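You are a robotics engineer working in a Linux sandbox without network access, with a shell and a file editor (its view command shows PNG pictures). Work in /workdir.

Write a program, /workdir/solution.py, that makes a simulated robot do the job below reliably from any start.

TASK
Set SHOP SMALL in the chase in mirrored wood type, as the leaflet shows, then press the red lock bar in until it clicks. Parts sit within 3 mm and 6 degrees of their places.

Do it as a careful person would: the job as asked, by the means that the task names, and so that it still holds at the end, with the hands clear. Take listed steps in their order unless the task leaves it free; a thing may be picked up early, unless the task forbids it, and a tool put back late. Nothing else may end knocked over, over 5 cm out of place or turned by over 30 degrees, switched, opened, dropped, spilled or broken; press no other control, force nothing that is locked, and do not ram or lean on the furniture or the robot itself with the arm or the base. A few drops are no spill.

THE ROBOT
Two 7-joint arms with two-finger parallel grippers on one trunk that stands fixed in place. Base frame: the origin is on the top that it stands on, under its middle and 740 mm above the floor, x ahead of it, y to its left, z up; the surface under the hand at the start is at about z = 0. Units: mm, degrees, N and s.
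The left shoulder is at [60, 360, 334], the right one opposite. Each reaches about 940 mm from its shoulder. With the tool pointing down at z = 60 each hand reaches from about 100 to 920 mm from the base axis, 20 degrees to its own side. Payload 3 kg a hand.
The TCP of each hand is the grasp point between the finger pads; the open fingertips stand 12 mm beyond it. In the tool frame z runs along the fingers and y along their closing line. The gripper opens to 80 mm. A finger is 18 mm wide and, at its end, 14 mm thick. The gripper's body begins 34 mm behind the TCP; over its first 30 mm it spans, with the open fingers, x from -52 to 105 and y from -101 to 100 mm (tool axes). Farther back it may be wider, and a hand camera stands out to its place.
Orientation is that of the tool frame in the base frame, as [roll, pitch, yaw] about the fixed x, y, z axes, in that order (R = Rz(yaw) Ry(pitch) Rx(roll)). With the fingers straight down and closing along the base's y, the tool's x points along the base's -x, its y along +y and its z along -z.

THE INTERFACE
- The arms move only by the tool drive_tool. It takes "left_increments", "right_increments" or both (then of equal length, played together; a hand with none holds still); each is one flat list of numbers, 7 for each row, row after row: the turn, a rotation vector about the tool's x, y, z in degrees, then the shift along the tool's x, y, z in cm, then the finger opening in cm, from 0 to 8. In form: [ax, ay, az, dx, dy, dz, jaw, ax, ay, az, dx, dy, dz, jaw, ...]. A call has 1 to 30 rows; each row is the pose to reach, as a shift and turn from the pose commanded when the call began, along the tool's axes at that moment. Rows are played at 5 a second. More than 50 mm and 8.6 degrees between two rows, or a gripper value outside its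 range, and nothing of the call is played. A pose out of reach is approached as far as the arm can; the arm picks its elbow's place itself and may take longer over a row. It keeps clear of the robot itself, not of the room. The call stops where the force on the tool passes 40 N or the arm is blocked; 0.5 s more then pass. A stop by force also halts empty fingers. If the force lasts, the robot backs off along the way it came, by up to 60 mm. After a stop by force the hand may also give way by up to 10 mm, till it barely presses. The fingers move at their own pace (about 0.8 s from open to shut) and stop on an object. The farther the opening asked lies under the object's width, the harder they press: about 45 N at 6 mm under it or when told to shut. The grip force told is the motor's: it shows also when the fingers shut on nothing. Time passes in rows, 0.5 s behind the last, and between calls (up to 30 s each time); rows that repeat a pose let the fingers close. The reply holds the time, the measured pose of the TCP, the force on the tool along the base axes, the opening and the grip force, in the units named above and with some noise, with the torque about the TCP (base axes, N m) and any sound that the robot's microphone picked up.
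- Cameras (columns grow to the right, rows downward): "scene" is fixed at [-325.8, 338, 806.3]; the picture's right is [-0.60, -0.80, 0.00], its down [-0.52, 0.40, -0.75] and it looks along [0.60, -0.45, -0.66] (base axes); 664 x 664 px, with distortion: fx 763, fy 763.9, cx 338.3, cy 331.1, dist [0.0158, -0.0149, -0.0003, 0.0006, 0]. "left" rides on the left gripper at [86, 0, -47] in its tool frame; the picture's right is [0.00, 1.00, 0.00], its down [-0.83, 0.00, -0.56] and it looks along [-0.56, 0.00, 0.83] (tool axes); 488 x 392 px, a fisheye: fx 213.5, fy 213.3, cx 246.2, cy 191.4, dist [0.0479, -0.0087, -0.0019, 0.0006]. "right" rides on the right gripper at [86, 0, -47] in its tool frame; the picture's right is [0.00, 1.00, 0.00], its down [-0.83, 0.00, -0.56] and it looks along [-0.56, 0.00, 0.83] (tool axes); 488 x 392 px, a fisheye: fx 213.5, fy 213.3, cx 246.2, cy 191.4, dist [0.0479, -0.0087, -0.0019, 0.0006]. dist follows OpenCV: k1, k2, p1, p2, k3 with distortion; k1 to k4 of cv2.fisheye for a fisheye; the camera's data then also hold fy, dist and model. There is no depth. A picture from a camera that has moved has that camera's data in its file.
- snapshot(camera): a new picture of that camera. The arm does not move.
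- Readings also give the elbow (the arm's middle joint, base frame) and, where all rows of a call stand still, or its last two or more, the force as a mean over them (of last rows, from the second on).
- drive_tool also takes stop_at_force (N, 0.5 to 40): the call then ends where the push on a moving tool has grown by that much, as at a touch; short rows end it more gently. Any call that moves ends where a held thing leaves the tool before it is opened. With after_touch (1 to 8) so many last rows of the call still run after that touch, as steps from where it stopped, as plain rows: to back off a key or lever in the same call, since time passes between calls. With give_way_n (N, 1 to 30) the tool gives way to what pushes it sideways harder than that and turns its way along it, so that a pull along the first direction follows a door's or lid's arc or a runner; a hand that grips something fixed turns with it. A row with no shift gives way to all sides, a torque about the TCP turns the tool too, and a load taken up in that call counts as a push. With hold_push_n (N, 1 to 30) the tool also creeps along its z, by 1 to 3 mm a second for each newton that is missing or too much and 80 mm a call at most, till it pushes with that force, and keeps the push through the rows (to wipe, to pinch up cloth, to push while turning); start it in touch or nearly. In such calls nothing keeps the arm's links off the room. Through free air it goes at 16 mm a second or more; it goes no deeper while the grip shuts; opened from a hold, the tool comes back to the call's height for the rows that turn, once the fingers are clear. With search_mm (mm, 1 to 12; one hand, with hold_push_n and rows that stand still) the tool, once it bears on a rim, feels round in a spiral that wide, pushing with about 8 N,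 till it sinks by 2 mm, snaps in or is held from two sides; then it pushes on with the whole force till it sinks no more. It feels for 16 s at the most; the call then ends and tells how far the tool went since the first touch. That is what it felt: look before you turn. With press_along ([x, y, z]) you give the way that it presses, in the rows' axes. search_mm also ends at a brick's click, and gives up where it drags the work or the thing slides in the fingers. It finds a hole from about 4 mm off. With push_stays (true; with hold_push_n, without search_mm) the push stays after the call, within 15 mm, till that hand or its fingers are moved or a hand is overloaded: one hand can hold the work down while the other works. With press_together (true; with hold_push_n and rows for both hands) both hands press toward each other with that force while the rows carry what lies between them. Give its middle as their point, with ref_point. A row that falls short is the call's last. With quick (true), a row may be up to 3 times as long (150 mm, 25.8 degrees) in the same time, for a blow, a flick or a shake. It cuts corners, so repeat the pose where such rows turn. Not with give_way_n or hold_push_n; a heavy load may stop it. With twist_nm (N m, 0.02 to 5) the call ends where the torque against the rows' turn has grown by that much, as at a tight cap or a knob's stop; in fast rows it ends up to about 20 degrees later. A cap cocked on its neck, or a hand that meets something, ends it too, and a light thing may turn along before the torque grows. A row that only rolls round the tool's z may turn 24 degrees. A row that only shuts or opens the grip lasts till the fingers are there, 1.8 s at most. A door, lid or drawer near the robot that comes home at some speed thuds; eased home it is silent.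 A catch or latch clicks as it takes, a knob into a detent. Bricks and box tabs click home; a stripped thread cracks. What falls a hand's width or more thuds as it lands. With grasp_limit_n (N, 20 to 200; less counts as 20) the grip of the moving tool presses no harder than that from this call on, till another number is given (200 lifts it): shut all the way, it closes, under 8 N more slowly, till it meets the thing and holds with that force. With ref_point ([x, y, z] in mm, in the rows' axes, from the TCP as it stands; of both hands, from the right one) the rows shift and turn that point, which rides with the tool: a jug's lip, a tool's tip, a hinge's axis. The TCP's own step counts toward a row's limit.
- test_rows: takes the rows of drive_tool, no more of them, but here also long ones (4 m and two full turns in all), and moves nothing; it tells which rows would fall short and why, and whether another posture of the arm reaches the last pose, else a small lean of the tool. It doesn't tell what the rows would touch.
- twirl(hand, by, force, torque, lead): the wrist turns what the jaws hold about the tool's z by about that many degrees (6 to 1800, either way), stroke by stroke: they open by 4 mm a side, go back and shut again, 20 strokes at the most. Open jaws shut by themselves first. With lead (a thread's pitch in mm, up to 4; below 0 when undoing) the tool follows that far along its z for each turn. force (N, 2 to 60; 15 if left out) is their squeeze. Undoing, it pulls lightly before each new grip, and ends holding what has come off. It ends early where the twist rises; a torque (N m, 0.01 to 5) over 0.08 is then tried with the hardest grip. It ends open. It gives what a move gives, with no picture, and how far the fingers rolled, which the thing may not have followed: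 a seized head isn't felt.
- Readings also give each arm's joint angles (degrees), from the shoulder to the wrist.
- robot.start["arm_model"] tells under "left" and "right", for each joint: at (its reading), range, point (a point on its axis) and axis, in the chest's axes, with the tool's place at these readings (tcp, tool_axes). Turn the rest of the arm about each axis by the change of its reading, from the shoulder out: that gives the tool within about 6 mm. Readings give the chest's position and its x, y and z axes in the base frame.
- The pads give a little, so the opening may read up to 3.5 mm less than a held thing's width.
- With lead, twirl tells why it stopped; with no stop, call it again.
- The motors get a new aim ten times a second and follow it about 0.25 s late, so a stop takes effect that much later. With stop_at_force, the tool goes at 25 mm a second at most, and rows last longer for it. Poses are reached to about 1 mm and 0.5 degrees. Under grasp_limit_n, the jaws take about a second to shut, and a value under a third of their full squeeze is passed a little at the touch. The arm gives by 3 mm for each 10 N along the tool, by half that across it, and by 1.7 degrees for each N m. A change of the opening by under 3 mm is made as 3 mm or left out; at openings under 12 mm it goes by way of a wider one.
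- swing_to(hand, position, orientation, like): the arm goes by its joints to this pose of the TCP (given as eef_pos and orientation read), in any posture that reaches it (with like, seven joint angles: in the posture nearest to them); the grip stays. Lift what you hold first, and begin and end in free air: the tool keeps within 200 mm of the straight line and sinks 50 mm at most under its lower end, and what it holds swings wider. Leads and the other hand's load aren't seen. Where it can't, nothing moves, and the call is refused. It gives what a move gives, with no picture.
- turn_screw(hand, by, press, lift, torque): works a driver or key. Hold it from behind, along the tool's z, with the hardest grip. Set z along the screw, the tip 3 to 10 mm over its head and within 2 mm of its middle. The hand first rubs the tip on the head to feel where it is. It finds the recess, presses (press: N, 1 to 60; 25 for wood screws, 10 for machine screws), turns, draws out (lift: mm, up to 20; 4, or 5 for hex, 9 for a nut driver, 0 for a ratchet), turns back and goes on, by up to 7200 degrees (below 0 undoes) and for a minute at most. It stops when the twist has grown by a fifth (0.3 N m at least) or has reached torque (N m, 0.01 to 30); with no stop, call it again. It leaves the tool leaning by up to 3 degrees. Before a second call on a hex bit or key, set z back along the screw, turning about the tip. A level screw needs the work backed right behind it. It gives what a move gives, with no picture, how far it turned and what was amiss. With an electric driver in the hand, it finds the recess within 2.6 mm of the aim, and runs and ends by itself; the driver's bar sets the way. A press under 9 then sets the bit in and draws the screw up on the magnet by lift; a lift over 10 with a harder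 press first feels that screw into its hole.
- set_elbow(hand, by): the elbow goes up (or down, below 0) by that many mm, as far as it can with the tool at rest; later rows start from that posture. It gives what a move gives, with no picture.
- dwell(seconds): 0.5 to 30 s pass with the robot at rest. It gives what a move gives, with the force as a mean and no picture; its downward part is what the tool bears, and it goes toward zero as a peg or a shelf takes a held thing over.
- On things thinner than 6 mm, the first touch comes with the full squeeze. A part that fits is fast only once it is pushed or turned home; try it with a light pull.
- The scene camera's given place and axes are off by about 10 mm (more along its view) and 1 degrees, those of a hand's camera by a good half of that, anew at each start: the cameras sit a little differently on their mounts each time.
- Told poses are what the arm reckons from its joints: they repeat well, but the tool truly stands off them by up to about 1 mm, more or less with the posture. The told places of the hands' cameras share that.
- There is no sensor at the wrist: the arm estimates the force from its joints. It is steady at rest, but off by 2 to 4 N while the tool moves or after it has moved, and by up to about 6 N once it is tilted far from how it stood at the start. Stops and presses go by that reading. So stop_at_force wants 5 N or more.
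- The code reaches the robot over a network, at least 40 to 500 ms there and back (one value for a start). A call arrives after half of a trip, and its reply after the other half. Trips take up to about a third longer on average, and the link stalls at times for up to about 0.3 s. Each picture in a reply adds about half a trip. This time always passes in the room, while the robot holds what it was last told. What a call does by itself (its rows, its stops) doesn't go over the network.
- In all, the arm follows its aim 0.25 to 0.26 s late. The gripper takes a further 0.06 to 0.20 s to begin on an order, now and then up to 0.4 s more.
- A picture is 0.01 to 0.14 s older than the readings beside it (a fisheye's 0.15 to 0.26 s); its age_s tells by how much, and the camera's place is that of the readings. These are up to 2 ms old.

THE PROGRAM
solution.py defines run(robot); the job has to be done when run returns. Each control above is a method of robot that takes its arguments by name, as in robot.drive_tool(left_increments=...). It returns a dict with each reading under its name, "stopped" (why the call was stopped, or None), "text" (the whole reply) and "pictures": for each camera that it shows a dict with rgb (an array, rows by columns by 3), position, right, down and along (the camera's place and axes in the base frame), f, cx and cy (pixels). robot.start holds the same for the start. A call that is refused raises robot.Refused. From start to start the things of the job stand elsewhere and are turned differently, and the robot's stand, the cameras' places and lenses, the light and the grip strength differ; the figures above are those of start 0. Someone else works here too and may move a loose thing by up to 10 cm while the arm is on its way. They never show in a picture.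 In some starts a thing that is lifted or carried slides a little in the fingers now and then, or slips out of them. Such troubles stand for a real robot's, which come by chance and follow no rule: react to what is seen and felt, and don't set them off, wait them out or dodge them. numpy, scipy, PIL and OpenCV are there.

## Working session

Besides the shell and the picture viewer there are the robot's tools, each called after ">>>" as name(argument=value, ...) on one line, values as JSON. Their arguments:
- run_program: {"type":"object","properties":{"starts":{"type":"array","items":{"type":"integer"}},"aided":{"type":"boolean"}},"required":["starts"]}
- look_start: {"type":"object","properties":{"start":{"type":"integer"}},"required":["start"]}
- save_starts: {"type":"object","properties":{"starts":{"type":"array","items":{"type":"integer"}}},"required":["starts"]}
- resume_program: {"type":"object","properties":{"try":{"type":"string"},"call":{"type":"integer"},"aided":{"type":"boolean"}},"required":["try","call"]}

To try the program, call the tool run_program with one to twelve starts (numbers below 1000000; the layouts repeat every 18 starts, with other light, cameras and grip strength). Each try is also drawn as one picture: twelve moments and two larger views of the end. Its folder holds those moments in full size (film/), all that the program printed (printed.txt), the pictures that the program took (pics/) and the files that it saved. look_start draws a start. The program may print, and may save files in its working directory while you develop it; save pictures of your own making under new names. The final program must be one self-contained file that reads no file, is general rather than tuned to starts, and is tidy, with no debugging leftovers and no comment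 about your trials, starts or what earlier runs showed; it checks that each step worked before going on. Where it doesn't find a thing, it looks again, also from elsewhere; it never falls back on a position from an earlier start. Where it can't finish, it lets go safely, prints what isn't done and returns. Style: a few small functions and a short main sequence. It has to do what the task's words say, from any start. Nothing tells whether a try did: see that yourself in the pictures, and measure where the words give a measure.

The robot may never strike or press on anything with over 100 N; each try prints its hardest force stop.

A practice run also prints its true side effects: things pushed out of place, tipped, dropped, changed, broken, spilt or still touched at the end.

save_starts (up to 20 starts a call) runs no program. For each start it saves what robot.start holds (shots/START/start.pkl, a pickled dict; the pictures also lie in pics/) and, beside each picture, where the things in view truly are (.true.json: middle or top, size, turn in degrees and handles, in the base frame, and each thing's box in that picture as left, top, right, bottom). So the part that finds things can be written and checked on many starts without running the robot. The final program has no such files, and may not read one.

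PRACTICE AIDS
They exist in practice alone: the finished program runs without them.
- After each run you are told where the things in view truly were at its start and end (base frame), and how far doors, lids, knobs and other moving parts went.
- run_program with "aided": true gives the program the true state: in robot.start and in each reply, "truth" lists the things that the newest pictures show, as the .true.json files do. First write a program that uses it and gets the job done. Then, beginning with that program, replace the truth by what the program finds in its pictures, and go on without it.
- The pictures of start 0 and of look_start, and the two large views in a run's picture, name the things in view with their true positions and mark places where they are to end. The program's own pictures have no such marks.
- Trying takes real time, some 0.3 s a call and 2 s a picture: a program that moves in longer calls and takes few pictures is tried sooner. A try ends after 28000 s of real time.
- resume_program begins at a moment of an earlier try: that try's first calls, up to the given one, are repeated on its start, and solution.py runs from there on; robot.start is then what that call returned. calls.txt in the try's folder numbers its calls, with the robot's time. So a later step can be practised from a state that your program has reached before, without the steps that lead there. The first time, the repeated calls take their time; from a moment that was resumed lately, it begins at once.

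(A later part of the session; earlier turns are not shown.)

```bash
cd /workdir/dev; ls; wc -l p*.py dbg.py x_job.py; cat mk.sh
```

```text
bak1
base.py
dbg.py
e1.py
e2.py
e3.py
e4.py
e5.py
e6.py
e7.py
e8.py
ed.py
fitchase.py
glyphs.py
kin0.py
lib.py
mk.sh
mock.sh
old_p4.py
old_p5.py
p1_geometry.py
p2_vision.py
p3_arm.py
p4_job.py
p5_main.py
par.sh
t_a.py
t_b.py
t_bar.py
t_bar2.py
t_bar3.py
t_c.py
t_cal.py
t_calls.py
t_close.py
t_d.py
t_drops.py
t_e.py
t_f.py
t_g.py
t_glyph.py
t_held.py
t_held2.py
t_mc.py
t_mock.py
t_plan.py
t_reg.py
t_s.py
t_s2.py
t_vis.py
t_why.py
vis0.py
x_bar.py
x_drop.py
x_job.py
x_probe.py
x_survey.py
x_swing.py
  252 p1_geometry.py
  378 p2_vision.py
  195 p3_arm.py
  324 p4_job.py
  298 p5_main.py
   38 dbg.py
   21 x_job.py
 1506 total
#!/bin/bash
cd /workdir/dev; cat "$@" > ../solution.py; python -m py_compile ../solution.py && echo built
```

```bash
cd /workdir/dev; cat p1_geometry.py p2_vision.py
```

```text
"""Set SHOP SMALL in the chase in mirrored wood type and press the lock bar home.

The hand cameras find the chase, the leaflet and the parts by fitting their outlines.
Each part is gripped from above, measured against the chase while it hangs over it, lowered
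with room to spare and slid home. A part that can't be gripped that way is first laid out anew.
Units are mm, degrees and N; poses are 4 x 4 matrices in the base frame.
"""
import itertools
from contextlib import suppress
from dataclasses import dataclass, replace
from functools import cache

import cv2
import numpy as np
from numpy.linalg import inv, norm
from scipy.fft import fft2, ifft2
from scipy.optimize import least_squares
from scipy.sparse.csgraph import dijkstra
from scipy.spatial.transform import Rotation


class Setback(Exception):
    """A step didn't work; looking and trying again may help."""


# ------------------------------------------------------------------ geometry

def pose(x=0, y=0, z=0, rx=0, ry=0, rz=0):
    """A shift and a rotation vector as a matrix."""
    return frame((x, y, z), Rotation.from_rotvec([rx, ry, rz], degrees=True))


def frame(place, rotation):
    T = np.eye(4)
    T[:3, :3], T[:3, 3] = rotation.as_matrix(), place
    return T


def offset(T):
    """The shift and the rotation vector of a pose."""
    return np.r_[T[:3, 3], Rotation.from_matrix(T[:3, :3]).as_rotvec(degrees=True)]


def apart(A, B):
    """Distance and angle between two poses."""
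    step = offset(inv(A) @ B)
    return norm(step[:3]), norm(step[3:])


def near(A, B, mm=15, degrees=10):
    shift, turn = apart(A, B)
    return shift < mm and turn < degrees


def heading(T):
    return np.degrees(np.arctan2(T[1, 0], T[0, 0]))


def carried(T, points):
    return points @ np.swapaxes(T[..., :3, :3], -1, -2) + T[..., None, :3, 3]


def unit(v):
    return v / (norm(v, axis=-1, keepdims=True) + 1e-9)


def box(low, high, within=np.eye(4)):
    return within @ pose(*np.add(low, high) / 2), np.subtract(high, low) / 2


def placed(T, boxes, margin=0):
    return [(T @ middle, half + margin) for middle, half in boxes]


def outline(boxes, spacing):
    """Points on the faces of boxes."""
    points = []
    for middle, half in boxes:
        steps = [np.linspace(-1, 1, int(np.ceil(2 * h / spacing)) + 1) for h in half]
        grid = np.array(list(itertools.product(*steps)))
        points.append(carried(middle, grid[abs(grid).max(1) == 1] * half))
    return np.vstack(points)


def distance(points, boxes):
    """Signed distance from each point to the nearest box."""
    least = np.full(points.shape[:-1], np.inf)
    for middle, half in boxes:
        d = abs((points - middle[:3, 3]) @ middle[:3, :3]) - half
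        least = np.minimum(least, norm(np.maximum(d, 0), axis=-1) + np.minimum(d.max(-1), 0))
    return least


def hidden(eye, points, boxes):
    """Whether a box stands between the eye and each point."""
    hit = np.zeros(points.shape[:-1], bool)
    for middle, half in boxes:
        start, ray = (eye - middle[:3, 3]) @ middle[:3, :3], (points - eye) @ middle[:3, :3] + 1e-9
        a, b = (-half - start) / ray, (half - start) / ray
        enter, leave = np.minimum(a, b).max(-1), np.maximum(a, b).min(-1)
        hit |= (enter < leave) & (leave > 0) & (enter < 0.99)
    return hit


# ------------------------------------------------------------------ the things of the job

# Colour weights that are high on a thing and low around it, in a picture where the bench is (1, 1, 1).
DARK, PALE, RED, WHITE, WOOD = (-0.5, -0.5, 0), (0.3, 0.4, 0.3), (1, -1, 0), (0, 0, 0.6), (1, 0, -0.6)

SHOULDER = 19.7    # the height of a letter's wood, on which its black face stands

# The ways in which a part may lie: upright, on its sides, on its ends and upside down.
RESTS = [np.eye(4), pose(ry=90), pose(ry=-90), pose(rx=90), pose(rx=-90), pose(ry=180)]


def rectangle(x, y, middle=0):
    return [(-x, middle - y), (x, middle - y), (x, middle + y), (-x, middle + y)]


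def rest_of(T):
    """The number of the rest that is nearest to a pose."""
    return int(np.argmax([rest[2, :3] @ T[2, :3] for rest in RESTS]))


def edges(colour, layers, spacing=2):
    """Samples along the edges of a solid that is given as (height, polygon) layers.

    A row holds a point, the normals of the two faces that meet there, and the colour weights.
    """
    rings = np.array([[(x, y, z) for x, y in polygon] for z, polygon in layers], float)
    ahead = np.roll(rings, -1, axis=1)
    sides = unit(np.cross((ahead - rings)[:-1], rings[1:] - rings[:-1]))
    cap = np.tile([0, 0, 1.0], (1, rings.shape[1], 1))
    faces = np.concatenate([-cap, sides, cap])
    lines = [(rings, ahead, faces[:-1], faces[1:]), (rings[:-1], rings[1:], np.roll(sides, 1, axis=1), sides)]
    rows = []
    for group in lines:
        for a, b, one, other in zip(*(g.reshape(-1, 3) for g in group)):
            count = int(norm(b - a) / spacing)
            rows += [[*(a + (b - a) * (i + 1) / count), *one, *other, *colour] for i in range(count - 1)]
    return np.array(rows)


def top_face(model, up):
    """Those edge samples that lie round the faces that look up, made to count as seen from any side."""
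    rows = np.vstack([model, model[:, np.r_[:3, 6:9, 3:6, 9:12]]])
    rows = rows[rows[:, 3:6] @ up > 0.7]
    rows[:, 6:9] = 0.01 * rows[:, 6:9] - rows[:, 3:6]
    return rows


def prism(polygon, bottom, top):
    return [(bottom, polygon), (top, polygon)]


def cloud(solids, spacing):
    """Points that fill solids; a polygon that lies inside another is a hole."""
    points = []
    for z in np.arange(0.5, max(s[-1][0] for s in solids), max(spacing, 1.5)):
        sheet = np.zeros((401, 401), np.uint8)
        polygons = [np.int32(np.array(s[-1][1]) / spacing * 16 + 3200) for s in solids if s[0][0] <= z <= s[-1][0]]
        cv2.fillPoly(sheet, polygons, 1, shift=4)
        y, x = np.nonzero(sheet)
        points.append(np.column_stack([(x - 200) * spacing, (y - 200) * spacing, np.full(len(x), z)]))
    return np.vstack(points)


class Kind:
    """What a part looks like and how it is held. Its frame is at the middle of its foot, z up."""

    def __init__(self, colour, solids, boxes, either_way, grip, holds):
        self.colour, self.boxes, self.either_way = colour, boxes, either_way
        self.edges = np.vstack([edges(DARK if colour == 'black' else RED, s) for s in solids])
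        self.cloud = cloud(solids, 1.0 if colour == 'black' else 1.5)
        self.skin = outline(boxes, 22)
        self.size = np.ptp(self.skin, axis=0)
        self.grip = grip      # TCP height and width, for setting it in the chase
        self.holds = holds    # point, closing axis and width, for laying it out anew

    def body(self, colour):
        """The edges of the wood under a letter's face."""
        return edges(colour, prism(rectangle(*self.size[:2] / 2), 0, SHOULDER), 1.5)

    def resting(self, turn):
        """Its pose on the bench at the origin, turned in this way."""
        skin = carried(turn, self.skin)
        return pose(*-(skin.min(0) + skin.max(0))[:2] / 2, -skin[:, 2].min()) @ turn

    def next_rests(self, rest):
        """The rests that are a quarter turn about a closing line nearer to upright than this one."""
        direct = [i for i, R in enumerate(RESTS) for _, axis, _ in self.holds if abs(np.cross(R[2, :3], (0, 0, 1))[axis]) > 0.5]
        return [] if rest == 0 else [0] if rest in direct else sorted(set(direct))


def letter(width, either_way, *strokes):
    holds = [((x, 0, 11), 1, 42) for x in (0, 2 - width / 2, width / 2 - 2)] + [((0, y, 11), 0, width) for y in (0, -16, 16)]
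    return Kind('black', [prism(s, SHOULDER, 23) for s in strokes], [box((-width / 2, -21, 0), (width / 2, 21, 23))],
                either_way, (23.5, 42), holds + [((0, 0, 11), 2, 22)])


def spacer(x, y, grip, holds):
    return Kind('brown', [prism(rectangle(x, y), 0, 17)], [box((-x, -y, 0), (x, y, 18))], True, grip, holds)


def twice(half):
    """A polygon from its half, by a half turn."""
    return half + [(-x, -y) for x, y in half]


def mirrored(half):
    """A polygon from its right half."""
    return half + [(-x, y) for x, y in reversed(half) if x]


KINDS = {
    'S': letter(24, True, twice([(-5, -19), (5, -19), (10.5, -13.5), (10.5, -7.5), (4.5, -7.5), (4.5, -13),
                                 (-4.5, -13), (-4.5, -3), (5, -3), (10.5, 2.5), (10.5, 13.5)])),
    'H': letter(28, True, twice([(-12.5, -19), (-6.5, -19), (-6.5, -3), (6.5, -3), (6.5, -19), (12.5, -19)])),
    'O': letter(26, True, twice([(-6, -19), (6, -19), (11.5, -13.5), (11.5, 13.5)]), rectangle(5.5, 13)[::-1]),
    'P': letter(22, False, [(3.5, -19), (9.5, -19), (9.5, 19), (-4, 19), (-9.5, 13.5), (-9.5, 1), (-4, -4.5),
                            (3.5, -4.5)], rectangle(3.5, 5.75, 7.25)[::-1]),
    'M': letter(35, False, mirrored([(0, -9.5), (10, 7), (10, -19), (16, -19), (16, 19), (9.5, 19), (0, 3)])),
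    'A': letter(31, False, mirrored([(5, -9), (7.8, -19), (14, -19), (4.8, 19)]), [(-3, -3), (0, 9), (3, -3)]),
    'L': letter(20, False, [(-8.5, -19), (8.5, -19), (8.5, 19), (2.5, 19), (2.5, -13), (-8.5, -13)]),
    'block': spacer(15, 21, (23.5, 42), [((x, 0, 9), 1, 42) for x in (0, -12, 12)] +
                    [((0, y, 9), 0, 30) for y in (0, -16, 16)] + [((0, 0, 9), 2, 18)]),
    'strip': spacer(65, 5, (19, 10), [((x, 0, 9), 1, 10) for x in (0, -50, 50)] +
                    [((x, 0, 9), 2, 18) for x in (0, -50, 50)]),
    'bar': Kind('red', [[(0.2, rectangle(63, 6.7)), (6, rectangle(65.2, 9.7)), (14.7, rectangle(65.2, 9.7))],
                        prism(rectangle(24.5, 5.4), 14.7, 35.7)],
                [box((-63, -8, 0), (63, 8, 7)), box((-65, -10, 7), (65, 10, 15)), box((-25, -6, 15), (25, 6, 36))],
                True, (37.5, 12), [((0, 0, 28), 0, 50), ((-48, 0, 7.5), 2, 15), ((48, 0, 7.5), 2, 15)]),
}

# The chase's frame is on the bench under the middle of its opening, y away from the lock bar.
BED, RIM, HALF_WIDTH, HALF_DEPTH = 6.0, 16.0, 65.6, 57.6
OUTSIDE, OPENING, LABEL = rectangle(83.6, 75.6), rectangle(HALF_WIDTH, HALF_DEPTH), rectangle(45.1, 6.7, -66.5)
CHASE_EDGES = np.vstack([edges(DARK, prism(OUTSIDE, BED, RIM), 6), edges(DARK, prism(OPENING[::-1], BED, RIM), 6),
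                         edges(RED, prism(LABEL, RIM, RIM + 0.1), 4),
                         edges(RED, prism(rectangle(59.9, 3.7, -47.2), BED, BED + 0.1), 4)])
CHASE_CLOUD = cloud([prism(p, RIM - 4, RIM) for p in (OUTSIDE, OPENING, LABEL)], 3.0)
CHASE_WALLS = [box((-84, y, 0), (84, y + 18.4, RIM)) for y in (-76, HALF_DEPTH)] + \
              [box((x, -76, 0), (x + 18.4, 76, RIM)) for x in (-84, HALF_WIDTH)]
CHASE_PLATE = [box((-100, -93, 0), (100, 93, BED)), box((-120, -12, 0), (120, 12, BED))]

# The leaflet's frame is under the middle of its lower edge, y away from the reader.
SHEET = pose(rx=63)
LEAFLET_EDGES = edges(WHITE, prism(rectangle(210, 148.5, 148.5), -0.1, 0), 12)
LEAFLET_BOXES = [box((-210, 0, -6), (210, 297, 0), SHEET), box((-210, 0, 0), (210, 193, 4)),
                 box((-160, 100, 0), (160, 193, 200))]


# ------------------------------------------------------------------ seeing

class View:
    """A hand camera's picture, scaled so that the bench's colour is (1, 1, 1)."""

    def __init__(self, picture, arm, blinds):
        rgb = picture['rgb'].astype(np.float32)
        pixels = rgb[:int(0.7 * len(rgb))].reshape(-1, 3)
        red, green, blue = pixels.T
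        wood = (red > 50) & (blue < 0.72 * red) & (green > 0.62 * red) & (green < 0.95 * red)
        self.image = rgb / np.median(pixels[wood] if wood.any() else pixels + 1, axis=0)
        axes = np.column_stack([picture['right'], picture['down'], picture['along']])
        self.told = frame(picture['position'], Rotation.from_matrix(axes))
        self.lens, self.arm, self.tool = picture, arm, arm.tool
        self.blinds = placed(arm.tool, fingers(arm.width) + PALM[:1], 1.5) + blinds

    @property
    def camera(self):
        return self.told @ self.arm.mount

    def project(self, points, nudge=np.eye(4)):
        camera, lens = self.camera @ nudge, self.lens
        p = (points - camera[:3, 3]) @ camera[:3, :3]
        radius = norm(p[..., :2], axis=-1, keepdims=True) + 1e-9
        angle = np.arctan2(radius, p[..., 2:])
        bent = angle * np.polyval([*lens['dist'][3::-1], 1], np.minimum(angle, 1.3) ** 2)
        return p[..., :2] / radius * bent * (lens['f'], lens['fy']) + (lens['cx'], lens['cy'])

    def shows(self, points, blinds=()):
        size = np.array(self.image.shape[1::-1])
        off_centre = self.project(points) - size / 2
        inside = (abs(off_centre) < size / 2 - 4).all(-1) & (norm(off_centre, axis=-1) < size[0] / 2 - 10)
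        inside[inside] = ~hidden(self.camera[:3, 3], points[inside], [*self.blinds, *blinds])
        return inside

    def colours(self, pixels):
        return cv2.remap(self.image, pixels.astype(np.float32), None, cv2.INTER_CUBIC)


def find_edges(view, model, T, span, blinds):
    """Match the model's silhouette with the picture, searching span pixels to each side.

    Returns the model points in view, the pixels found (NaN where none) and the outward directions.
    """
    points = carried(T, model[:, :3])
    one, other = model[:, 3:6] @ T[:3, :3].T, model[:, 6:9] @ T[:3, :3].T
    to_eye = unit(view.camera[:3, 3] - points)
    facing = np.array([(one * to_eye).sum(1), (other * to_eye).sum(1)])
    use = (facing.max(0) > 0.25) & (facing.min(0) < 0) & view.shows(points, blinds)
    if not use.any():
        return np.zeros((0, 3)), np.zeros((0, 2)), np.zeros((0, 2))
    points, one, other, model = points[use], one[use], other[use], model[use]
    pixels = view.project(points)
    out = unit(view.project(points + np.cross(one, other)) - pixels)[:, ::-1] * (1, -1)
    out *= np.sign(((view.project(points + one + other) - pixels) * out).sum(1))[:, None]
    steps = np.arange(-span - 1, span + 1.1, 0.5)
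    profile = (view.colours(pixels[:, None] + out[:, None] * steps[:, None]) * model[:, None, 9:]).sum(2)
    fall, steps = profile[:, :-4] - profile[:, 4:], steps[2:-2]
    best = (fall * (1 - 0.4 * (steps / span) ** 2)).argmax(1).clip(1, len(steps) - 2)
    before, peak, after = (fall[np.arange(len(fall)), best + i] for i in (-1, 0, 1))
    shift = steps[best] + 0.25 * (before - after) / np.minimum(before - 2 * peak + after, -1e-6)
    shift[(peak < 0.04) | (abs(shift - steps[best]) > 0.75)] = np.nan
    return model[:, :3], pixels + out * shift[:, None], out


def fit(model, views, T, leeway, spans=(5, 3, 2, 2), blinds=(), pivot=None):
    """Refine a pose by its outline; return it and the share of the outline that the pictures bear out.

    leeway tells how far it may plausibly be off along and about the axes of pivot (its own if none).
    """
    pivot = T if pivot is None else pivot
    models = [model(view) if callable(model) else model for view in views]
    prior, change = np.diag(1 / np.square(leeway)), np.zeros(6)
< truncated lines 326-339 >
        slope = np.column_stack([(misfit(change + 0.01 * e) - error)[found] / 0.01 for e in np.eye(6)])
        step = np.zeros(6)
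        for _ in range(6):
            weighted = slope.T / (1 + ((error[found] + slope @ step) / (0.2 * span)) ** 2) / (0.4 * span) ** 2
            step = -np.linalg.solve(weighted @ slope + prior, weighted @ error[found] + prior @ change)
        change += step
    return posed(change), np.mean(abs(np.nan_to_num(misfit(change), nan=99)) < 0.4 * spans[-1])


def best_fit(fits):
    return max(fits, key=lambda f: f[1], default=(None, 0))


def ramp(value, low, high):
    return np.clip((value - low) / (high - low), 0, 1)


def shades(view, points):
    """How much a grid of points looks like each of the things, from 0 to 1."""
    red, green, blue = np.moveaxis(view.colours(view.project(points)), -1, 0)
    redness = (red - 1.2 * green + 0.2 * blue) / (abs(red + green) + 0.1)
    reddish = ramp(redness, 0.05, 0.15)
    neutral = ramp(blue - 0.85 * red + norm(points - view.camera[:3, 3], axis=-1) / 1500, 0.1, 0.18)  # hue blurs with range
    return {'black': np.maximum(ramp(red, 0.65, 0.25) * neutral, ramp(red, 0.25, 0.15)) * (1 - reddish),
            'brown': reddish, 'red': reddish, 'bright red': ramp(redness, 0.3, 0.38),
            'white': ramp(np.minimum(blue, 2.5 * red), 1.1, 1.4),
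            'bench': (abs(redness) < 0.07) & (abs(blue - green) < 0.25 * green) & (green > 0.4)}


class Plan:
    """A view as it lies on a level plane, seen from above."""

    def __init__(self, view, height, scale, reach, blinds=()):
        self.eye, self.scale = view.camera[:3, 3], scale
        steps = np.arange(-reach, reach, scale)
        x, y = np.meshgrid(self.eye[0] + steps, self.eye[1] + steps)
        self.points = np.dstack([x, y, np.full(x.shape, height)])
        coarse = view.shows(self.eye + (self.points[::3, ::3] - self.eye) / (1 - height / self.eye[2]), blinds)
        self.seen = np.kron(coarse, np.ones((3, 3), bool))[:len(x), :len(x)]
        self.shades = {name: shade * self.seen for name, shade in shades(view, self.points).items()}

    def blobs(self, colour, least, most, on_bench=0.0):
        """The patches of a colour whose area is in a range and that are wholly in view, as masks."""
        count, labels, stats, _ = cv2.connectedComponentsWithStats(np.uint8(self.shades[colour] > 0.5))
        for i in range(1, count):
            if least < stats[i, cv2.CC_STAT_AREA] * self.scale ** 2 < most:
                mask = cv2.dilate(np.uint8(labels == i), np.ones((5, 5))) > 0
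                around = cv2.dilate(np.uint8(mask), np.ones((13, 13))) > mask
                if self.seen[mask].mean() > 0.97 and self.shades['bench'][around].mean() >= on_bench:
                    yield mask

    def match(self, colour, mask, points, turns):
        """Of several poses of a cloud, the one that looks most like a blob: the likeness and its pose there."""
        spots, weights = self.points[mask], self.shades[colour][mask]
        middle = weights @ spots / weights.sum()
        slant = (self.eye - middle)[:2] / (self.eye - middle)[2]
        turned = carried(turns, points)
        flat = turned[..., :2] - (turned[..., 2:] - middle[2]) * slant
        centres = flat.mean(1)
        cells = np.rint((flat - centres[:, None] + (middle - spots[0])[:2]) / self.scale).astype(int)
        own = np.rint((spots - spots[0])[:, :2] / self.scale).astype(int)
        low = min(cells.min(), own.min())
        sheets = np.zeros((len(turns), *[max(cells.max(), own.max()) - low + 1] * 2), bool)
        sheets[np.arange(len(turns))[:, None], cells[..., 0] - low, cells[..., 1] - low] = True
        likeness = sheets[:, own[:, 0] - low, own[:, 1] - low] @ weights / np.sqrt(sheets.sum((1, 2))) / norm(weights)
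        best = likeness.argmax()
        return likeness[best], pose(*(middle[:2] - centres[best])) @ turns[best]


def headings(step, whole=360):
    return np.array([pose(rz=a) for a in np.arange(0, whole, step)])


def fit_chase(view, T):
    """The chase's pose as a view shows it, from a rough guess, and its support."""
    return best_fit(fit(CHASE_EDGES, [view], T @ pose(x, y), (10, 10, 15, 1, 1, 4), (9, 7, 5, 3, 2, 2))
                    for x in (-13, 0, 13) for y in (-13, 0, 13))


def find_chase(views):
    """The chase's rough pose, from the view that shows it best; None if none does."""
    matches = []
    for view in views:
        plan = Plan(view, RIM, 4.0, 520)
        matches += [(*plan.match('black', mask, CHASE_CLOUD, headings(4, 180)), view)
                    for mask in plan.blobs('black', 5000, 16000)]
    likeness, T, view = max(matches, key=lambda m: m[0], default=(0, None, None))
    T, support = best_fit(fit_chase(view, T @ pose(rz=turn)) for turn in (0, 180) if likeness > 0.6)
    return pose(*T[:2, 3], rz=heading(T)) if support > 0.6 else None


def calibrate(arm, views, chase):
    """Work out how an arm's camera sits from how its views show the chase; return the chase's pose."""
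    points = CHASE_EDGES[::15, :3]
    fits = [(view, *fit_chase(view, chase)) for view in views if view.shows(carried(chase, points)).mean() > 0.7]
    seen = [(view, view.project(carried(T, points))) for view, T, support in fits if support > 0.6]
    if len(seen) < 3:
        raise Setback(f"the {arm.side} camera can't be checked against the chase")

    def misfit(x):
        moved = carried(chase @ pose(x[0], x[1], rz=x[2]), points)
        return np.concatenate([x[3:] / (6, 6, 12, 0.7, 0.7, 0.7),
                               *[(view.project(moved, pose(*x[3:])) - pixels).ravel() for view, pixels in seen]])

    x = least_squares(misfit, np.zeros(9), loss='soft_l1').x
    arm.mount = arm.mount @ pose(*x[3:])
    return chase @ pose(x[0], x[1], rz=x[2])


def lower_edge(view):
    """Where in a view there is most likely a straight edge as long as the leaflet's, white behind it."""
    plan = Plan(view, 0, 5.0, 700)
    shade = np.float32(2 * plan.shades['white'] - plan.seen)
    x, y = np.meshgrid(*[np.arange(-250, 251, 5.0)] * 2)
    matches = []
    for turn in headings(3):
        along, back = x * turn[0, 0] + y * turn[1, 0], x * turn[0, 1] + y * turn[1, 1]
        sheet = (abs(along) < 210) & (back > 0) & (back < 15)
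        around = (abs(along) < 245) & (back > -20) & (back < 15) & ~sheet
        score = cv2.filter2D(shade, -1, sheet / sheet.sum() - around / around.sum())
        score[(plan.points - plan.eye) @ turn[:3, 1] < 0] = 0
        matches.append((score.max(), pose(*plan.points.reshape(-1, 3)[score.argmax()]) @ turn))
    return max(matches, key=lambda m: m[0])[1]


def fit_leaflet(views, T):
    """The leaflet's pose, from a guess, and by how many points the views bear it out."""
    sheet, support = fit(LEAFLET_EDGES, views, T @ SHEET, (10, 10, 0.1, 0.1, 0.1, 3), (12, 8, 6, 5), pivot=T)
    return sheet @ inv(SHEET), (support - 0.35) * sum(v.shows(carried(sheet, LEAFLET_EDGES[:, :3])).sum() for v in views)


def find_leaflet(views):
    """The leaflet's pose; None if the views don't agree on one."""
    T, points = best_fit(fit_leaflet(views, lower_edge(view)) for view in views)
    return T if points > 15 else None


@dataclass(eq=False)
class Part:
    name: str
    pose: np.ndarray
    doubt: float = 0      # about from how far it was seen, more if aslant or in part; 0 if seen from all sides
    support: float = 1    # how much of its outline was seen

    @property
    def kind(self):
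        return KINDS[self.name]

    @property
    def middle(self):
        return (self.pose @ (0, 0, self.kind.size[2] / 2, 1))[:3]

    @property
    def foot(self):
        return carried(self.pose, self.kind.skin)[:, 2].min()

    @property
    def flat(self):
        """The pose that it has once it lies flat on the bench."""
        rest = RESTS[rest_of(self.pose)]
        return pose(*self.middle[:2], rz=heading(self.pose @ inv(rest))) @ self.kind.resting(rest)

    @property
    def tumbled(self):
        """Whether it is a letter that shows its wood rather than its face."""
        return self.kind.colour == 'black' and rest_of(self.pose) > 0

    @property
    def wood(self):
        """In its own frame, what may hide a tumbled letter's face."""
        return [box(self.kind.skin.min(0), (*self.kind.size[:2] / 2, SHOULDER))] * self.tumbled

    def boxes(self, margin=0):
        return placed(self.pose, self.kind.boxes, margin)

    def edges(self, view):
        """Its edges, but for those that a view shows behind or against the part itself."""
        kind, eye = self.kind, (inv(self.pose) @ view.camera)[:3, 3]
        if self.tumbled:
            face = kind.edges[~hidden(eye, kind.edges[:, :3], self.wood)]
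            return np.vstack([face, top_face(kind.body(PALE), self.pose[2, :3])])
        beside = kind.edges[:, :3] + 1.5 * (kind.edges[:, 3:6] + kind.edges[:, 6:9])
        return kind.edges[~hidden(eye, 2 * beside - eye, kind.boxes if self.name == 'bar' else [])]

    def filling(self, view, blinds):
        """For points of its coloured bulk: how much a view shows that colour there; NaN where it can't."""
        points = carried(self.pose, self.kind.cloud[::len(self.kind.cloud) // 100])
        shown = view.shows(points, [*blinds, *placed(self.pose, self.wood)])
        return np.where(shown, shades(view, points[None])[self.kind.colour][0], np.nan)


def rests(kind):
    """The ways in which a part may lie on the bench, each at all headings."""
    upright = headings(7.5, 180 if kind.either_way else 360)
    return [upright] if kind.colour == 'black' else [upright, headings(7.5) @ kind.resting(pose(rx=90))]


def refit(part, view, blinds, leeway=(5, 5, 0.1, 0.3, 0.3, 8)):
    """A part as a view shows it, starting from where it is thought to be."""
    pivot = pose(*part.middle, rz=heading(part.pose))
    if part.name == 'bar':
        leeway = np.maximum(leeway, (0, 0, 0, 4, 0, 0))    # it rocks on its side
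    T, support = fit(part.edges, [view], part.pose, leeway, blinds=blinds, pivot=pivot)
    T = pose(z=part.foot - Part(part.name, T).foot) @ T
    filling, sight = Part(part.name, T).filling(view, blinds), view.camera[:3, 3] - part.middle
    support *= ramp(np.nansum(filling) / max(1, np.isfinite(filling).sum()), 0.2, 0.45)
    return Part(part.name, T, sight @ sight / sight[2] + 400 * (1 - support) + 1000 * np.isnan(filling).mean(), support)


def find_parts(view, blinds):
    """The loose parts in a view."""
    plan = Plan(view, 20, 1.5, min(520, 1.7 * view.camera[2, 3]), blinds)
    blobs = [('black', mask) for mask in plan.blobs('black', 120, 1300, 0.2)]
    blobs += [('red' if plan.shades['bright red'][mask].mean() > 0.15 else 'brown', mask)
              for mask in plan.blobs('brown', 600, 7000, 0.2)]
    parts = []
    for colour, mask in blobs:
        guesses = [(*plan.match(colour, mask, kind.cloud, turns), name)
                   for name, kind in KINDS.items() if kind.colour == colour for turns in rests(kind)]
        best = max(likeness for likeness, _, _ in guesses)
        fits = [(likeness, refit(Part(name, T), view, blinds)) for likeness, T, name in guesses
                if likeness > max(0.72, best - 0.07)]
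        if fits:
            part = max(fits, key=lambda f: f[0] + 0.3 * f[1].support)[1]
            if part.support > 0.45:
                parts.append(part)
    return parts


GRID = np.arange(-128, 128) * 1.5    # round the place where a lost part is looked for


def guesses_at(name, views, place, taken):
    """Poses near a place, in any rest and on top of anything, in which a part's top face fits the views' edges."""
    kind, (x, y) = KINDS[name], np.meshgrid(place[0] + GRID, place[1] + GRID)

    @cache
    def slopes(colour, height):
        total = 0
        for view in views:
            shade = view.colours(view.project(np.dstack([x, y, np.full(x.shape, height)]))) @ colour
            down_y, down_x = np.gradient(-cv2.GaussianBlur(shade, (0, 0), 1.0))
            total += (down_x + 1j * down_y) / (np.hypot(down_x, down_y) + 0.02)
        return fft2(np.complex64(total))

    for rest in map(kind.resting, RESTS[:5 if kind.colour == 'brown' else 6]):
        face = top_face(kind.body(PALE) if Part(name, rest).tumbled else kind.edges, rest[2, :3])
        level = np.median(carried(rest, face[:, :3])[:, 2])
        face = face[abs(carried(rest, face[:, :3])[:, 2] - level) < 6]
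        heights = 3 * (round(level / 3) + np.arange(11))
        turns, best, which = headings(7.5) @ rest, np.zeros(x.shape), np.zeros((*x.shape, 2), int)
        for i, turn in enumerate(turns):
            column, row = np.rint(carried(turn, face[:, :3])[:, :2].T / 1.5).astype(int)
            kernel = np.zeros(x.shape, np.complex64)
            kernel[row, column] = unit(face[:, 3:6] + face[:, 6:9]) @ turn[:3, :3].T @ (1, 1j, 0)
            kernel = fft2(kernel).conj()
            for height in heights:
                score = ifft2(slopes(tuple(face[0, 9:]), height) * kernel).real
                which[score > best], best = (i, height), np.maximum(best, score)
        found = 0
        while found < 3 and best.any():
            at = np.unravel_index(best.argmax(), best.shape)
            (i, height), best[np.hypot(x - x[at], y - y[at]) < 15] = which[at], 0
            guess = Part(name, pose(x[at], y[at], height - level) @ turns[i])
            if distance(guess.middle[None], taken) > 3:
                found += 1
                yield guess
                yield Part(name, pose(*guess.middle, rz=180) @ pose(*-guess.middle) @ guess.pose)


def settle(part, views, blinds):
    """A part as several views show it, at any height and tilt, and by how many points they bear it out."""
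    T, support = fit(part.edges, views, part.pose, (4, 4, 4, 12, 12, 8), (6, 4, 3, 2, 2), blinds, pose(*part.middle))
    part = Part(part.name, T, 0, support)
    edge = [(support - 0.5) * len(find_edges(view, part.edges(view), T, 2, blinds)[0]) for view in views]
    filling = np.nansum([part.filling(view, blinds) - (0.25 if part.tumbled else 0.6) for view in views])
    wood = np.mean([shades(view, carried(T, part.kind.skin * 0.6)[None])['bench'] for view in views])
    plausible = support > 0.6 and sum(edge) - max(edge) > 15 and (part.kind.colour != 'black' or wood > 0.25)
    return part, plausible * (sum(edge) + filling + 8 * min(0, part.foot + 1))


def find_lost(name, views, place, known, blinds):
    """A part that lies near a place in any way, beside the known parts; None if the views bear out none."""
    taken = [b for part in known for b in part.boxes()]
    fits = [settle(guess, views, blinds + taken) for guess in guesses_at(name, views, place, taken)]
    part, points = best_fit((part, points - 0.1 * norm(part.middle[:2] - place[:2])) for part, points in fits
                            if distance(part.middle[None], taken) > 3)
    if points < 35:
        return None
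    return replace(part, pose=part.flat) if near(part.flat, part.pose, 3, 4) else part
```

```bash
cd /workdir/dev; sed -n 60,92p p2_vision.py; cat p3_arm.py
```

```text
    before, peak, after = (fall[np.arange(len(fall)), best + i] for i in (-1, 0, 1))
    shift = steps[best] + 0.25 * (before - after) / np.minimum(before - 2 * peak + after, -1e-6)
    shift[(peak < 0.04) | (abs(shift - steps[best]) > 0.75)] = np.nan
    return model[:, :3], pixels + out * shift[:, None], out


def fit(model, views, T, leeway, spans=(5, 3, 2, 2), blinds=(), pivot=None):
    """Refine a pose by its outline; return it and the share of the outline that the pictures bear out.

    leeway tells how far it may plausibly be off along and about the axes of pivot (its own if none).
    """
    pivot = T if pivot is None else pivot
    models = [model(view) if callable(model) else model for view in views]
    prior, change = np.diag(1 / np.square(leeway)), np.zeros(6)

    def posed(x):
        return pivot @ pose(*x) @ inv(pivot) @ T

    def misfit(x):
        return np.concatenate([((view.project(carried(posed(x), points)) - pixels) * out).sum(1)
                               for view, (points, pixels, out) in zip(views, matches)])

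    for span in spans:
        matches = [find_edges(view, m, posed(change), span, blinds) for view, m in zip(views, models)]
        error = misfit(change)
        found = np.isfinite(error)
        if found.sum() < 10:
            return T, 0.0
        slope = np.column_stack([(misfit(change + 0.01 * e) - error)[found] / 0.01 for e in np.eye(6)])
        step = np.zeros(6)
        for _ in range(6):
            weighted = slope.T / (1 + ((error[found] + slope @ step) / (0.2 * span)) ** 2) / (0.4 * span) ** 2
            step = -np.linalg.solve(weighted @ slope + prior, weighted @ error[found] + prior @ change)
# ------------------------------------------------------------------ the arms

DOWN = pose(ry=180)
LIFT = 40    # how far a hand hovers above where it grips or lets go
PARK = np.array([-45.0, -35, 0, 125, 0, 90, -45])    # joint angles with the hand up and out to the side
TUCKED = (-65, 0, 165, 0, 80)    # the middle joints' angles with the hand drawn in, to pass the camera mast
PALM = [box((-24, -101, -100), (24, 101, -34)), box((-52, -45, -85), (-24, 45, -42)),
        box((24, -18, -85), (105, 18, -55)), box((66, -18, -55), (92, 18, -34))]
PALM_POINTS = outline(placed(np.eye(4), PALM, 3), 35)
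GUARDED = outline(placed(np.eye(4), PALM[::2], 4) + PALM[1:2], 30)    # the robot keeps these 105 mm from its posts
MAST = [box((-48, -48, 0), (48, 48, 100)), box((-112, -30, 95), (78, 30, 128)),
        box((-25, -25, 0), (25, 25, 900), pose(z=110, ry=-18))]


def fingers(opening):
    """Tips and shanks, in the tool frame."""
    inner = opening / 2
    finger = [box((-9, inner, -9), (9, inner + 14.5, 12)), box((-11, inner, -36), (11, inner + 26, -9))]
    return finger + placed(pose(rz=180), finger)


@cache
def hand_points(opening):
    return np.vstack([PALM_POINTS, outline(fingers(opening)[::2], 9.5), outline(fingers(opening)[1::2], 30)])


def raised(T, by=LIFT):
    return pose(z=by) @ T


class Arm:
    def __init__(self, robot, side):
        self.robot, self.side, self.out = robot, side, 1 if side == 'left' else -1
        model, chest = robot.start['arm_model'][side], robot.start['chest position']
        self.zero, self.axes, self.pivots = np.array(model['at']), unit(np.array(model['axis'])), np.add(model['point'], chest)
        self.low, self.high = (np.array(model['range']) + (4, -4)).T
        self.zero_tool = frame(np.add(model['tcp'], chest), Rotation.from_matrix(np.transpose(model['tool_axes'])))
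        self.shoulder = self.pivots[0]
        self.base = placed(pose(*self.shoulder[:2]), [box((-155, -95, 0), (72, 95, 20)), box((-135, -70, 0), (62, 70, 140)),
                                                      box((-58, -58, 0), (58, 58, 390))])
        self.posts = [box((x, y, 0), (x, y, 90)) for x, y, _ in (self.shoulder, self.shoulder * (1, -1, 1))]
        self.mount = np.eye(4)    # how the camera truly sits, against its told place
        self.jaw, self.parked, self.clicked = 80, False, False
        self.note(robot.start)

    def note(self, reply):
        self.tool = frame(reply[f'{self.side}_eef_pos'],
                          Rotation.from_euler('xyz', reply[f'{self.side}_orientation'], degrees=True))
        self.joints = np.array(reply[f'{self.side}_joint angles'])
        self.width = reply[f'{self.side}_grip_width']
        self.clicked |= any(sound in str(reply.get('heard')) for sound in ('snap', 'click'))
        return reply

    def drive(self, poses=(), jaw=None, step=25, rest=0, **options):
        """Go in straight lines through poses, at most step mm a row, and rest there for some rows."""
        self.jaw = self.jaw if jaw is None else jaw
        path = [self.tool]
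        for target in poses:
            start, way = path[-1], offset(inv(path[-1]) @ target)
            count = int(max(norm(way[:3]) / step, norm(way[3:]) / min(step, 8))) + 1
            path += [start @ pose(*way * (i + 1) / count) for i in range(count)]
        path = path[1:] + path[-1:] * rest
        for first in range(0, len(path), 30):
            rows = [offset(inv(self.tool) @ T) for T in path[first:first + 30]]
            flat = [float(v) for row in rows for v in (*row[3:], *row[:3] / 10, self.jaw / 10)]
            reply = self.note(self.robot.drive_tool(**{f'{self.side}_increments': flat}, **options))
            if reply['stopped']:
                return reply
        if apart(self.tool, path[-1])[0] > 8:
            raise Setback(f"the {self.side} hand fell short")
        return reply

    def swing(self, joints, stride):
        """Go to a posture on a straight line of the joints, in legs so short that the arm keeps to it."""
        self.parked = False
        count = int(abs((joints - self.joints) * (1, 1, 1, 1, 1, 1, 0.4)).max() / stride) + 1
        for stop in np.linspace(self.joints, joints, count + 1)[1:]:
            way = self.chain(np.linspace(self.joints, stop, 8))[0][1:]
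            turn = Rotation.from_matrix(way[-1, :3, :3]).as_euler('xyz', degrees=True)
            try:
                reply = self.note(self.robot.swing_to(hand=self.side, position=way[-1, :3, 3].tolist(),
                                                      orientation=turn.tolist(), like=stop.tolist()))
            except self.robot.Refused:
                reply = self.drive(way)
            if reply['stopped'] or not near(self.tool, way[-1], 5):
                raise Setback(f"the {self.side} arm didn't arrive: {reply['stopped']}")

    def chain(self, joints):
        """For postures: the tool's poses, and the points and axes of the joints."""
        T, pivots, axes = np.eye(4)[None].repeat(len(joints), 0), [], []
        for angles, pivot, axis in zip((joints - self.zero).T, self.pivots, self.axes):
            pivots.append(T[:, :3, :3] @ pivot + T[:, :3, 3])
            axes.append(T[:, :3, :3] @ axis)
            link = np.eye(4)[None].repeat(len(joints), 0)
            link[:, :3, :3] = Rotation.from_rotvec(np.outer(angles, axis), degrees=True).as_matrix()
            link[:, :3, 3] = pivot - link[:, :3, :3] @ pivot
            T = T @ link
        return T @ self.zero_tool, np.stack(pivots, 1), np.stack(axes, 1)

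    def solve(self, targets, joints, rounds=25):
        """Postures for tool poses, each from a first guess, and whether they reach."""
        step = np.zeros_like(joints)
        for _ in range(rounds):
            tools, pivots, axes = self.chain(joints)
            turn = Rotation.from_matrix(targets[:, :3, :3] @ tools[:, :3, :3].swapaxes(1, 2)).as_rotvec()
            error = np.hstack([targets[:, :3, 3] - tools[:, :3, 3], 200 * turn])
            stuck = ((joints <= self.low) & (step <= 0)) | ((joints >= self.high) & (step >= 0))
            ease = np.where(stuck, 0.02, (1, 1, 0.4, 1, 1, 1, 1))
            J = np.concatenate([np.cross(axes, tools[:, None, :3, 3] - pivots), 200 * axes], 2) * ease[..., None]
            step = np.degrees(J @ np.linalg.solve(J.swapaxes(1, 2) @ J + 30 * np.eye(6), error[..., None]))[..., 0] * ease
            joints = np.clip(joints + step / np.maximum(1, abs(step).max(1, keepdims=True) / 25), self.low, self.high)
        return joints, norm(error, axis=1) < 0.5

    def links(self, joints):
        """For postures: the tool's poses, and balls that cover the arm from the upper arm on, with their radii."""
        tools, pivots, axes = self.chain(joints)
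        elbow, wrist, flange, back = pivots[:, 3], pivots[:, 4], pivots[:, 6], -tools[:, :3, 2]
        balls = [0.4 * pivots[:, 0] + 0.6 * elbow, elbow, (2 * elbow + wrist) / 3, (elbow + 2 * wrist) / 3,
                 wrist + 55 * axes[:, 5], wrist - 55 * axes[:, 5], flange + 107 * back, flange + 30 * back]
        return tools, np.stack(balls, 1), np.array([80, 100, 70, 75, 62, 62, 58, 58])

    def boxes(self, joints):
        """The room that this arm takes up in a posture."""
        tools, balls, radii = self.links(joints[None])
        shoulder = box((-58, -130, -75), (58, 130, 60), pose(*self.shoulder, rz=-self.out * joints[0]))
        return [*self.base, shoulder, *placed(tools[0], PALM + fingers(80)),
                *[box(ball - 0.9 * r, ball + 0.9 * r) for ball, r in zip(balls[0], radii)]]

    def room(self, tools, points, obstacles):
        """For tool poses: the least gap between points that ride with the tool and obstacles, or the arms' bases."""
        return np.minimum(distance(carried(tools, points), [*obstacles, *placed(np.eye(4), self.base, 8)]).min(1),
                          distance(carried(tools, GUARDED), self.posts).min(1) - 105)

    def clearance(self, joints, points, tall, low=()):
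        """For postures: the least gap to tall and low obstacles. The points ride with the tool."""
        tools, balls, radii = self.links(joints)
        return np.min([self.room(tools, points, [*tall, *low]),
                       (distance(balls, [*tall, *low[:1]]) - radii).min(1),
                       (distance(balls[:, 4:], self.base) - radii[4:]).min(1)], axis=0)

    def postures(self, targets, tall, lift=LIFT):
        """For tool poses: the easiest posture a lift above each, from which it is reached, and its cost (inf if none)."""
        shapes = np.array([(*shape, roll) for roll in (-135, 45) for shape in
                           [(0, 20, 0, 130, 0, 30), (-30, 15, 10, 163, -115, 0), (30, 15, -10, 163, 115, 0)]], float)
        targets = np.repeat(targets, len(shapes), axis=0)
        guesses = np.resize(shapes, (len(targets), 7))
        reach = targets[:, :2, 3] - self.shoulder[:2]
        guesses[:, 0] -= self.out * np.degrees(np.arctan2(reach[:, 1], reach[:, 0]))
        lower, reached = self.solve(targets, guesses)
        upper, hovers = self.solve(raised(targets, lift), lower, 8)
        good = reached & hovers & (abs(upper - lower).max(1) < 30) & (abs(lower[:, 2]) < 80) & (lower[:, 3] > 35)
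        cost = np.where(good, 0, np.inf)
        for joints in (lower[good], upper[good]) if good.any() else ():
            gap = self.clearance(joints, PALM_POINTS, tall)
            slack = np.minimum(joints - self.low, self.high - joints)
            cost[good] += (np.where(gap > 0, np.exp(-abs(gap) / 8), np.inf) + np.exp(-slack / 5).sum(1)
                           + (joints[:, 2] / 70) ** 2 + (joints[:, 4] / 120) ** 2 + np.exp((35 - joints[:, 3]) / 12))
        best = cost.reshape(-1, len(shapes)).argmin(1) + np.arange(0, len(cost), len(shapes))
        return upper[best], cost[best]

    def detour(self, start, goal, clearance):
        """The postures to swing through on a short and low way to a goal posture; None if none is clear."""
        allowed = min(2, *clearance(np.array([start, goal])) - 1)
        asides = [(0, 0, 25), (0, 0, 60), (0, 0, 140), (0, 0, 280), *[(x, y, 40) for x, y in rectangle(80, 80)], (-170, 0, 60)]
        guesses = np.repeat(np.linspace(start, goal, 5), len(asides), axis=0)
        targets = self.chain(guesses)[0]
        targets[:, :3, 3] += np.tile(asides, (5, 1))
        stops = self.solve(targets, guesses, 15)[0]
        stops = np.vstack([start, goal, stops[clearance(stops) > 2]])
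        costs = norm(stops[:, None] - stops, axis=2) + 15 + 0.3 * self.chain(stops)[0][:, 2, 3]
        clear = {}
        while len(clear) < 400:
            before, path = dijkstra(costs, indices=0, return_predecessors=True)[1], [1]
            if before[1] < 0:
                break
            while path[0]:
                path.insert(0, before[path[0]])
            for a, b in set(zip(path, path[1:])) - set(clear):
                steps = np.linspace(stops[a], stops[b], int(abs(stops[a] - stops[b]).max() / 3) + 3)
                clear[a, b] = clearance(steps).min() >= allowed
                costs[a, b] *= clear[a, b]
            if all(clear[leg] for leg in zip(path, path[1:])):
                return list(stops[path[1:]])
        return None

    def route(self, start, goal, points, tall, low):
        """The postures to swing through on a clear way, if need be with the hand drawn in."""
        for stops in ([start, goal], [start, *[np.r_[end[0], TUCKED, end[6]] for end in (start, goal)], goal]):
            ways = [self.detour(a, b, lambda joints: self.clearance(joints, points, tall, low))
                    for a, b in zip(stops, stops[1:])]
            if None not in ways:
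                return sum(ways, [])
        raise Setback(f'the {self.side} arm finds no clear way')
```

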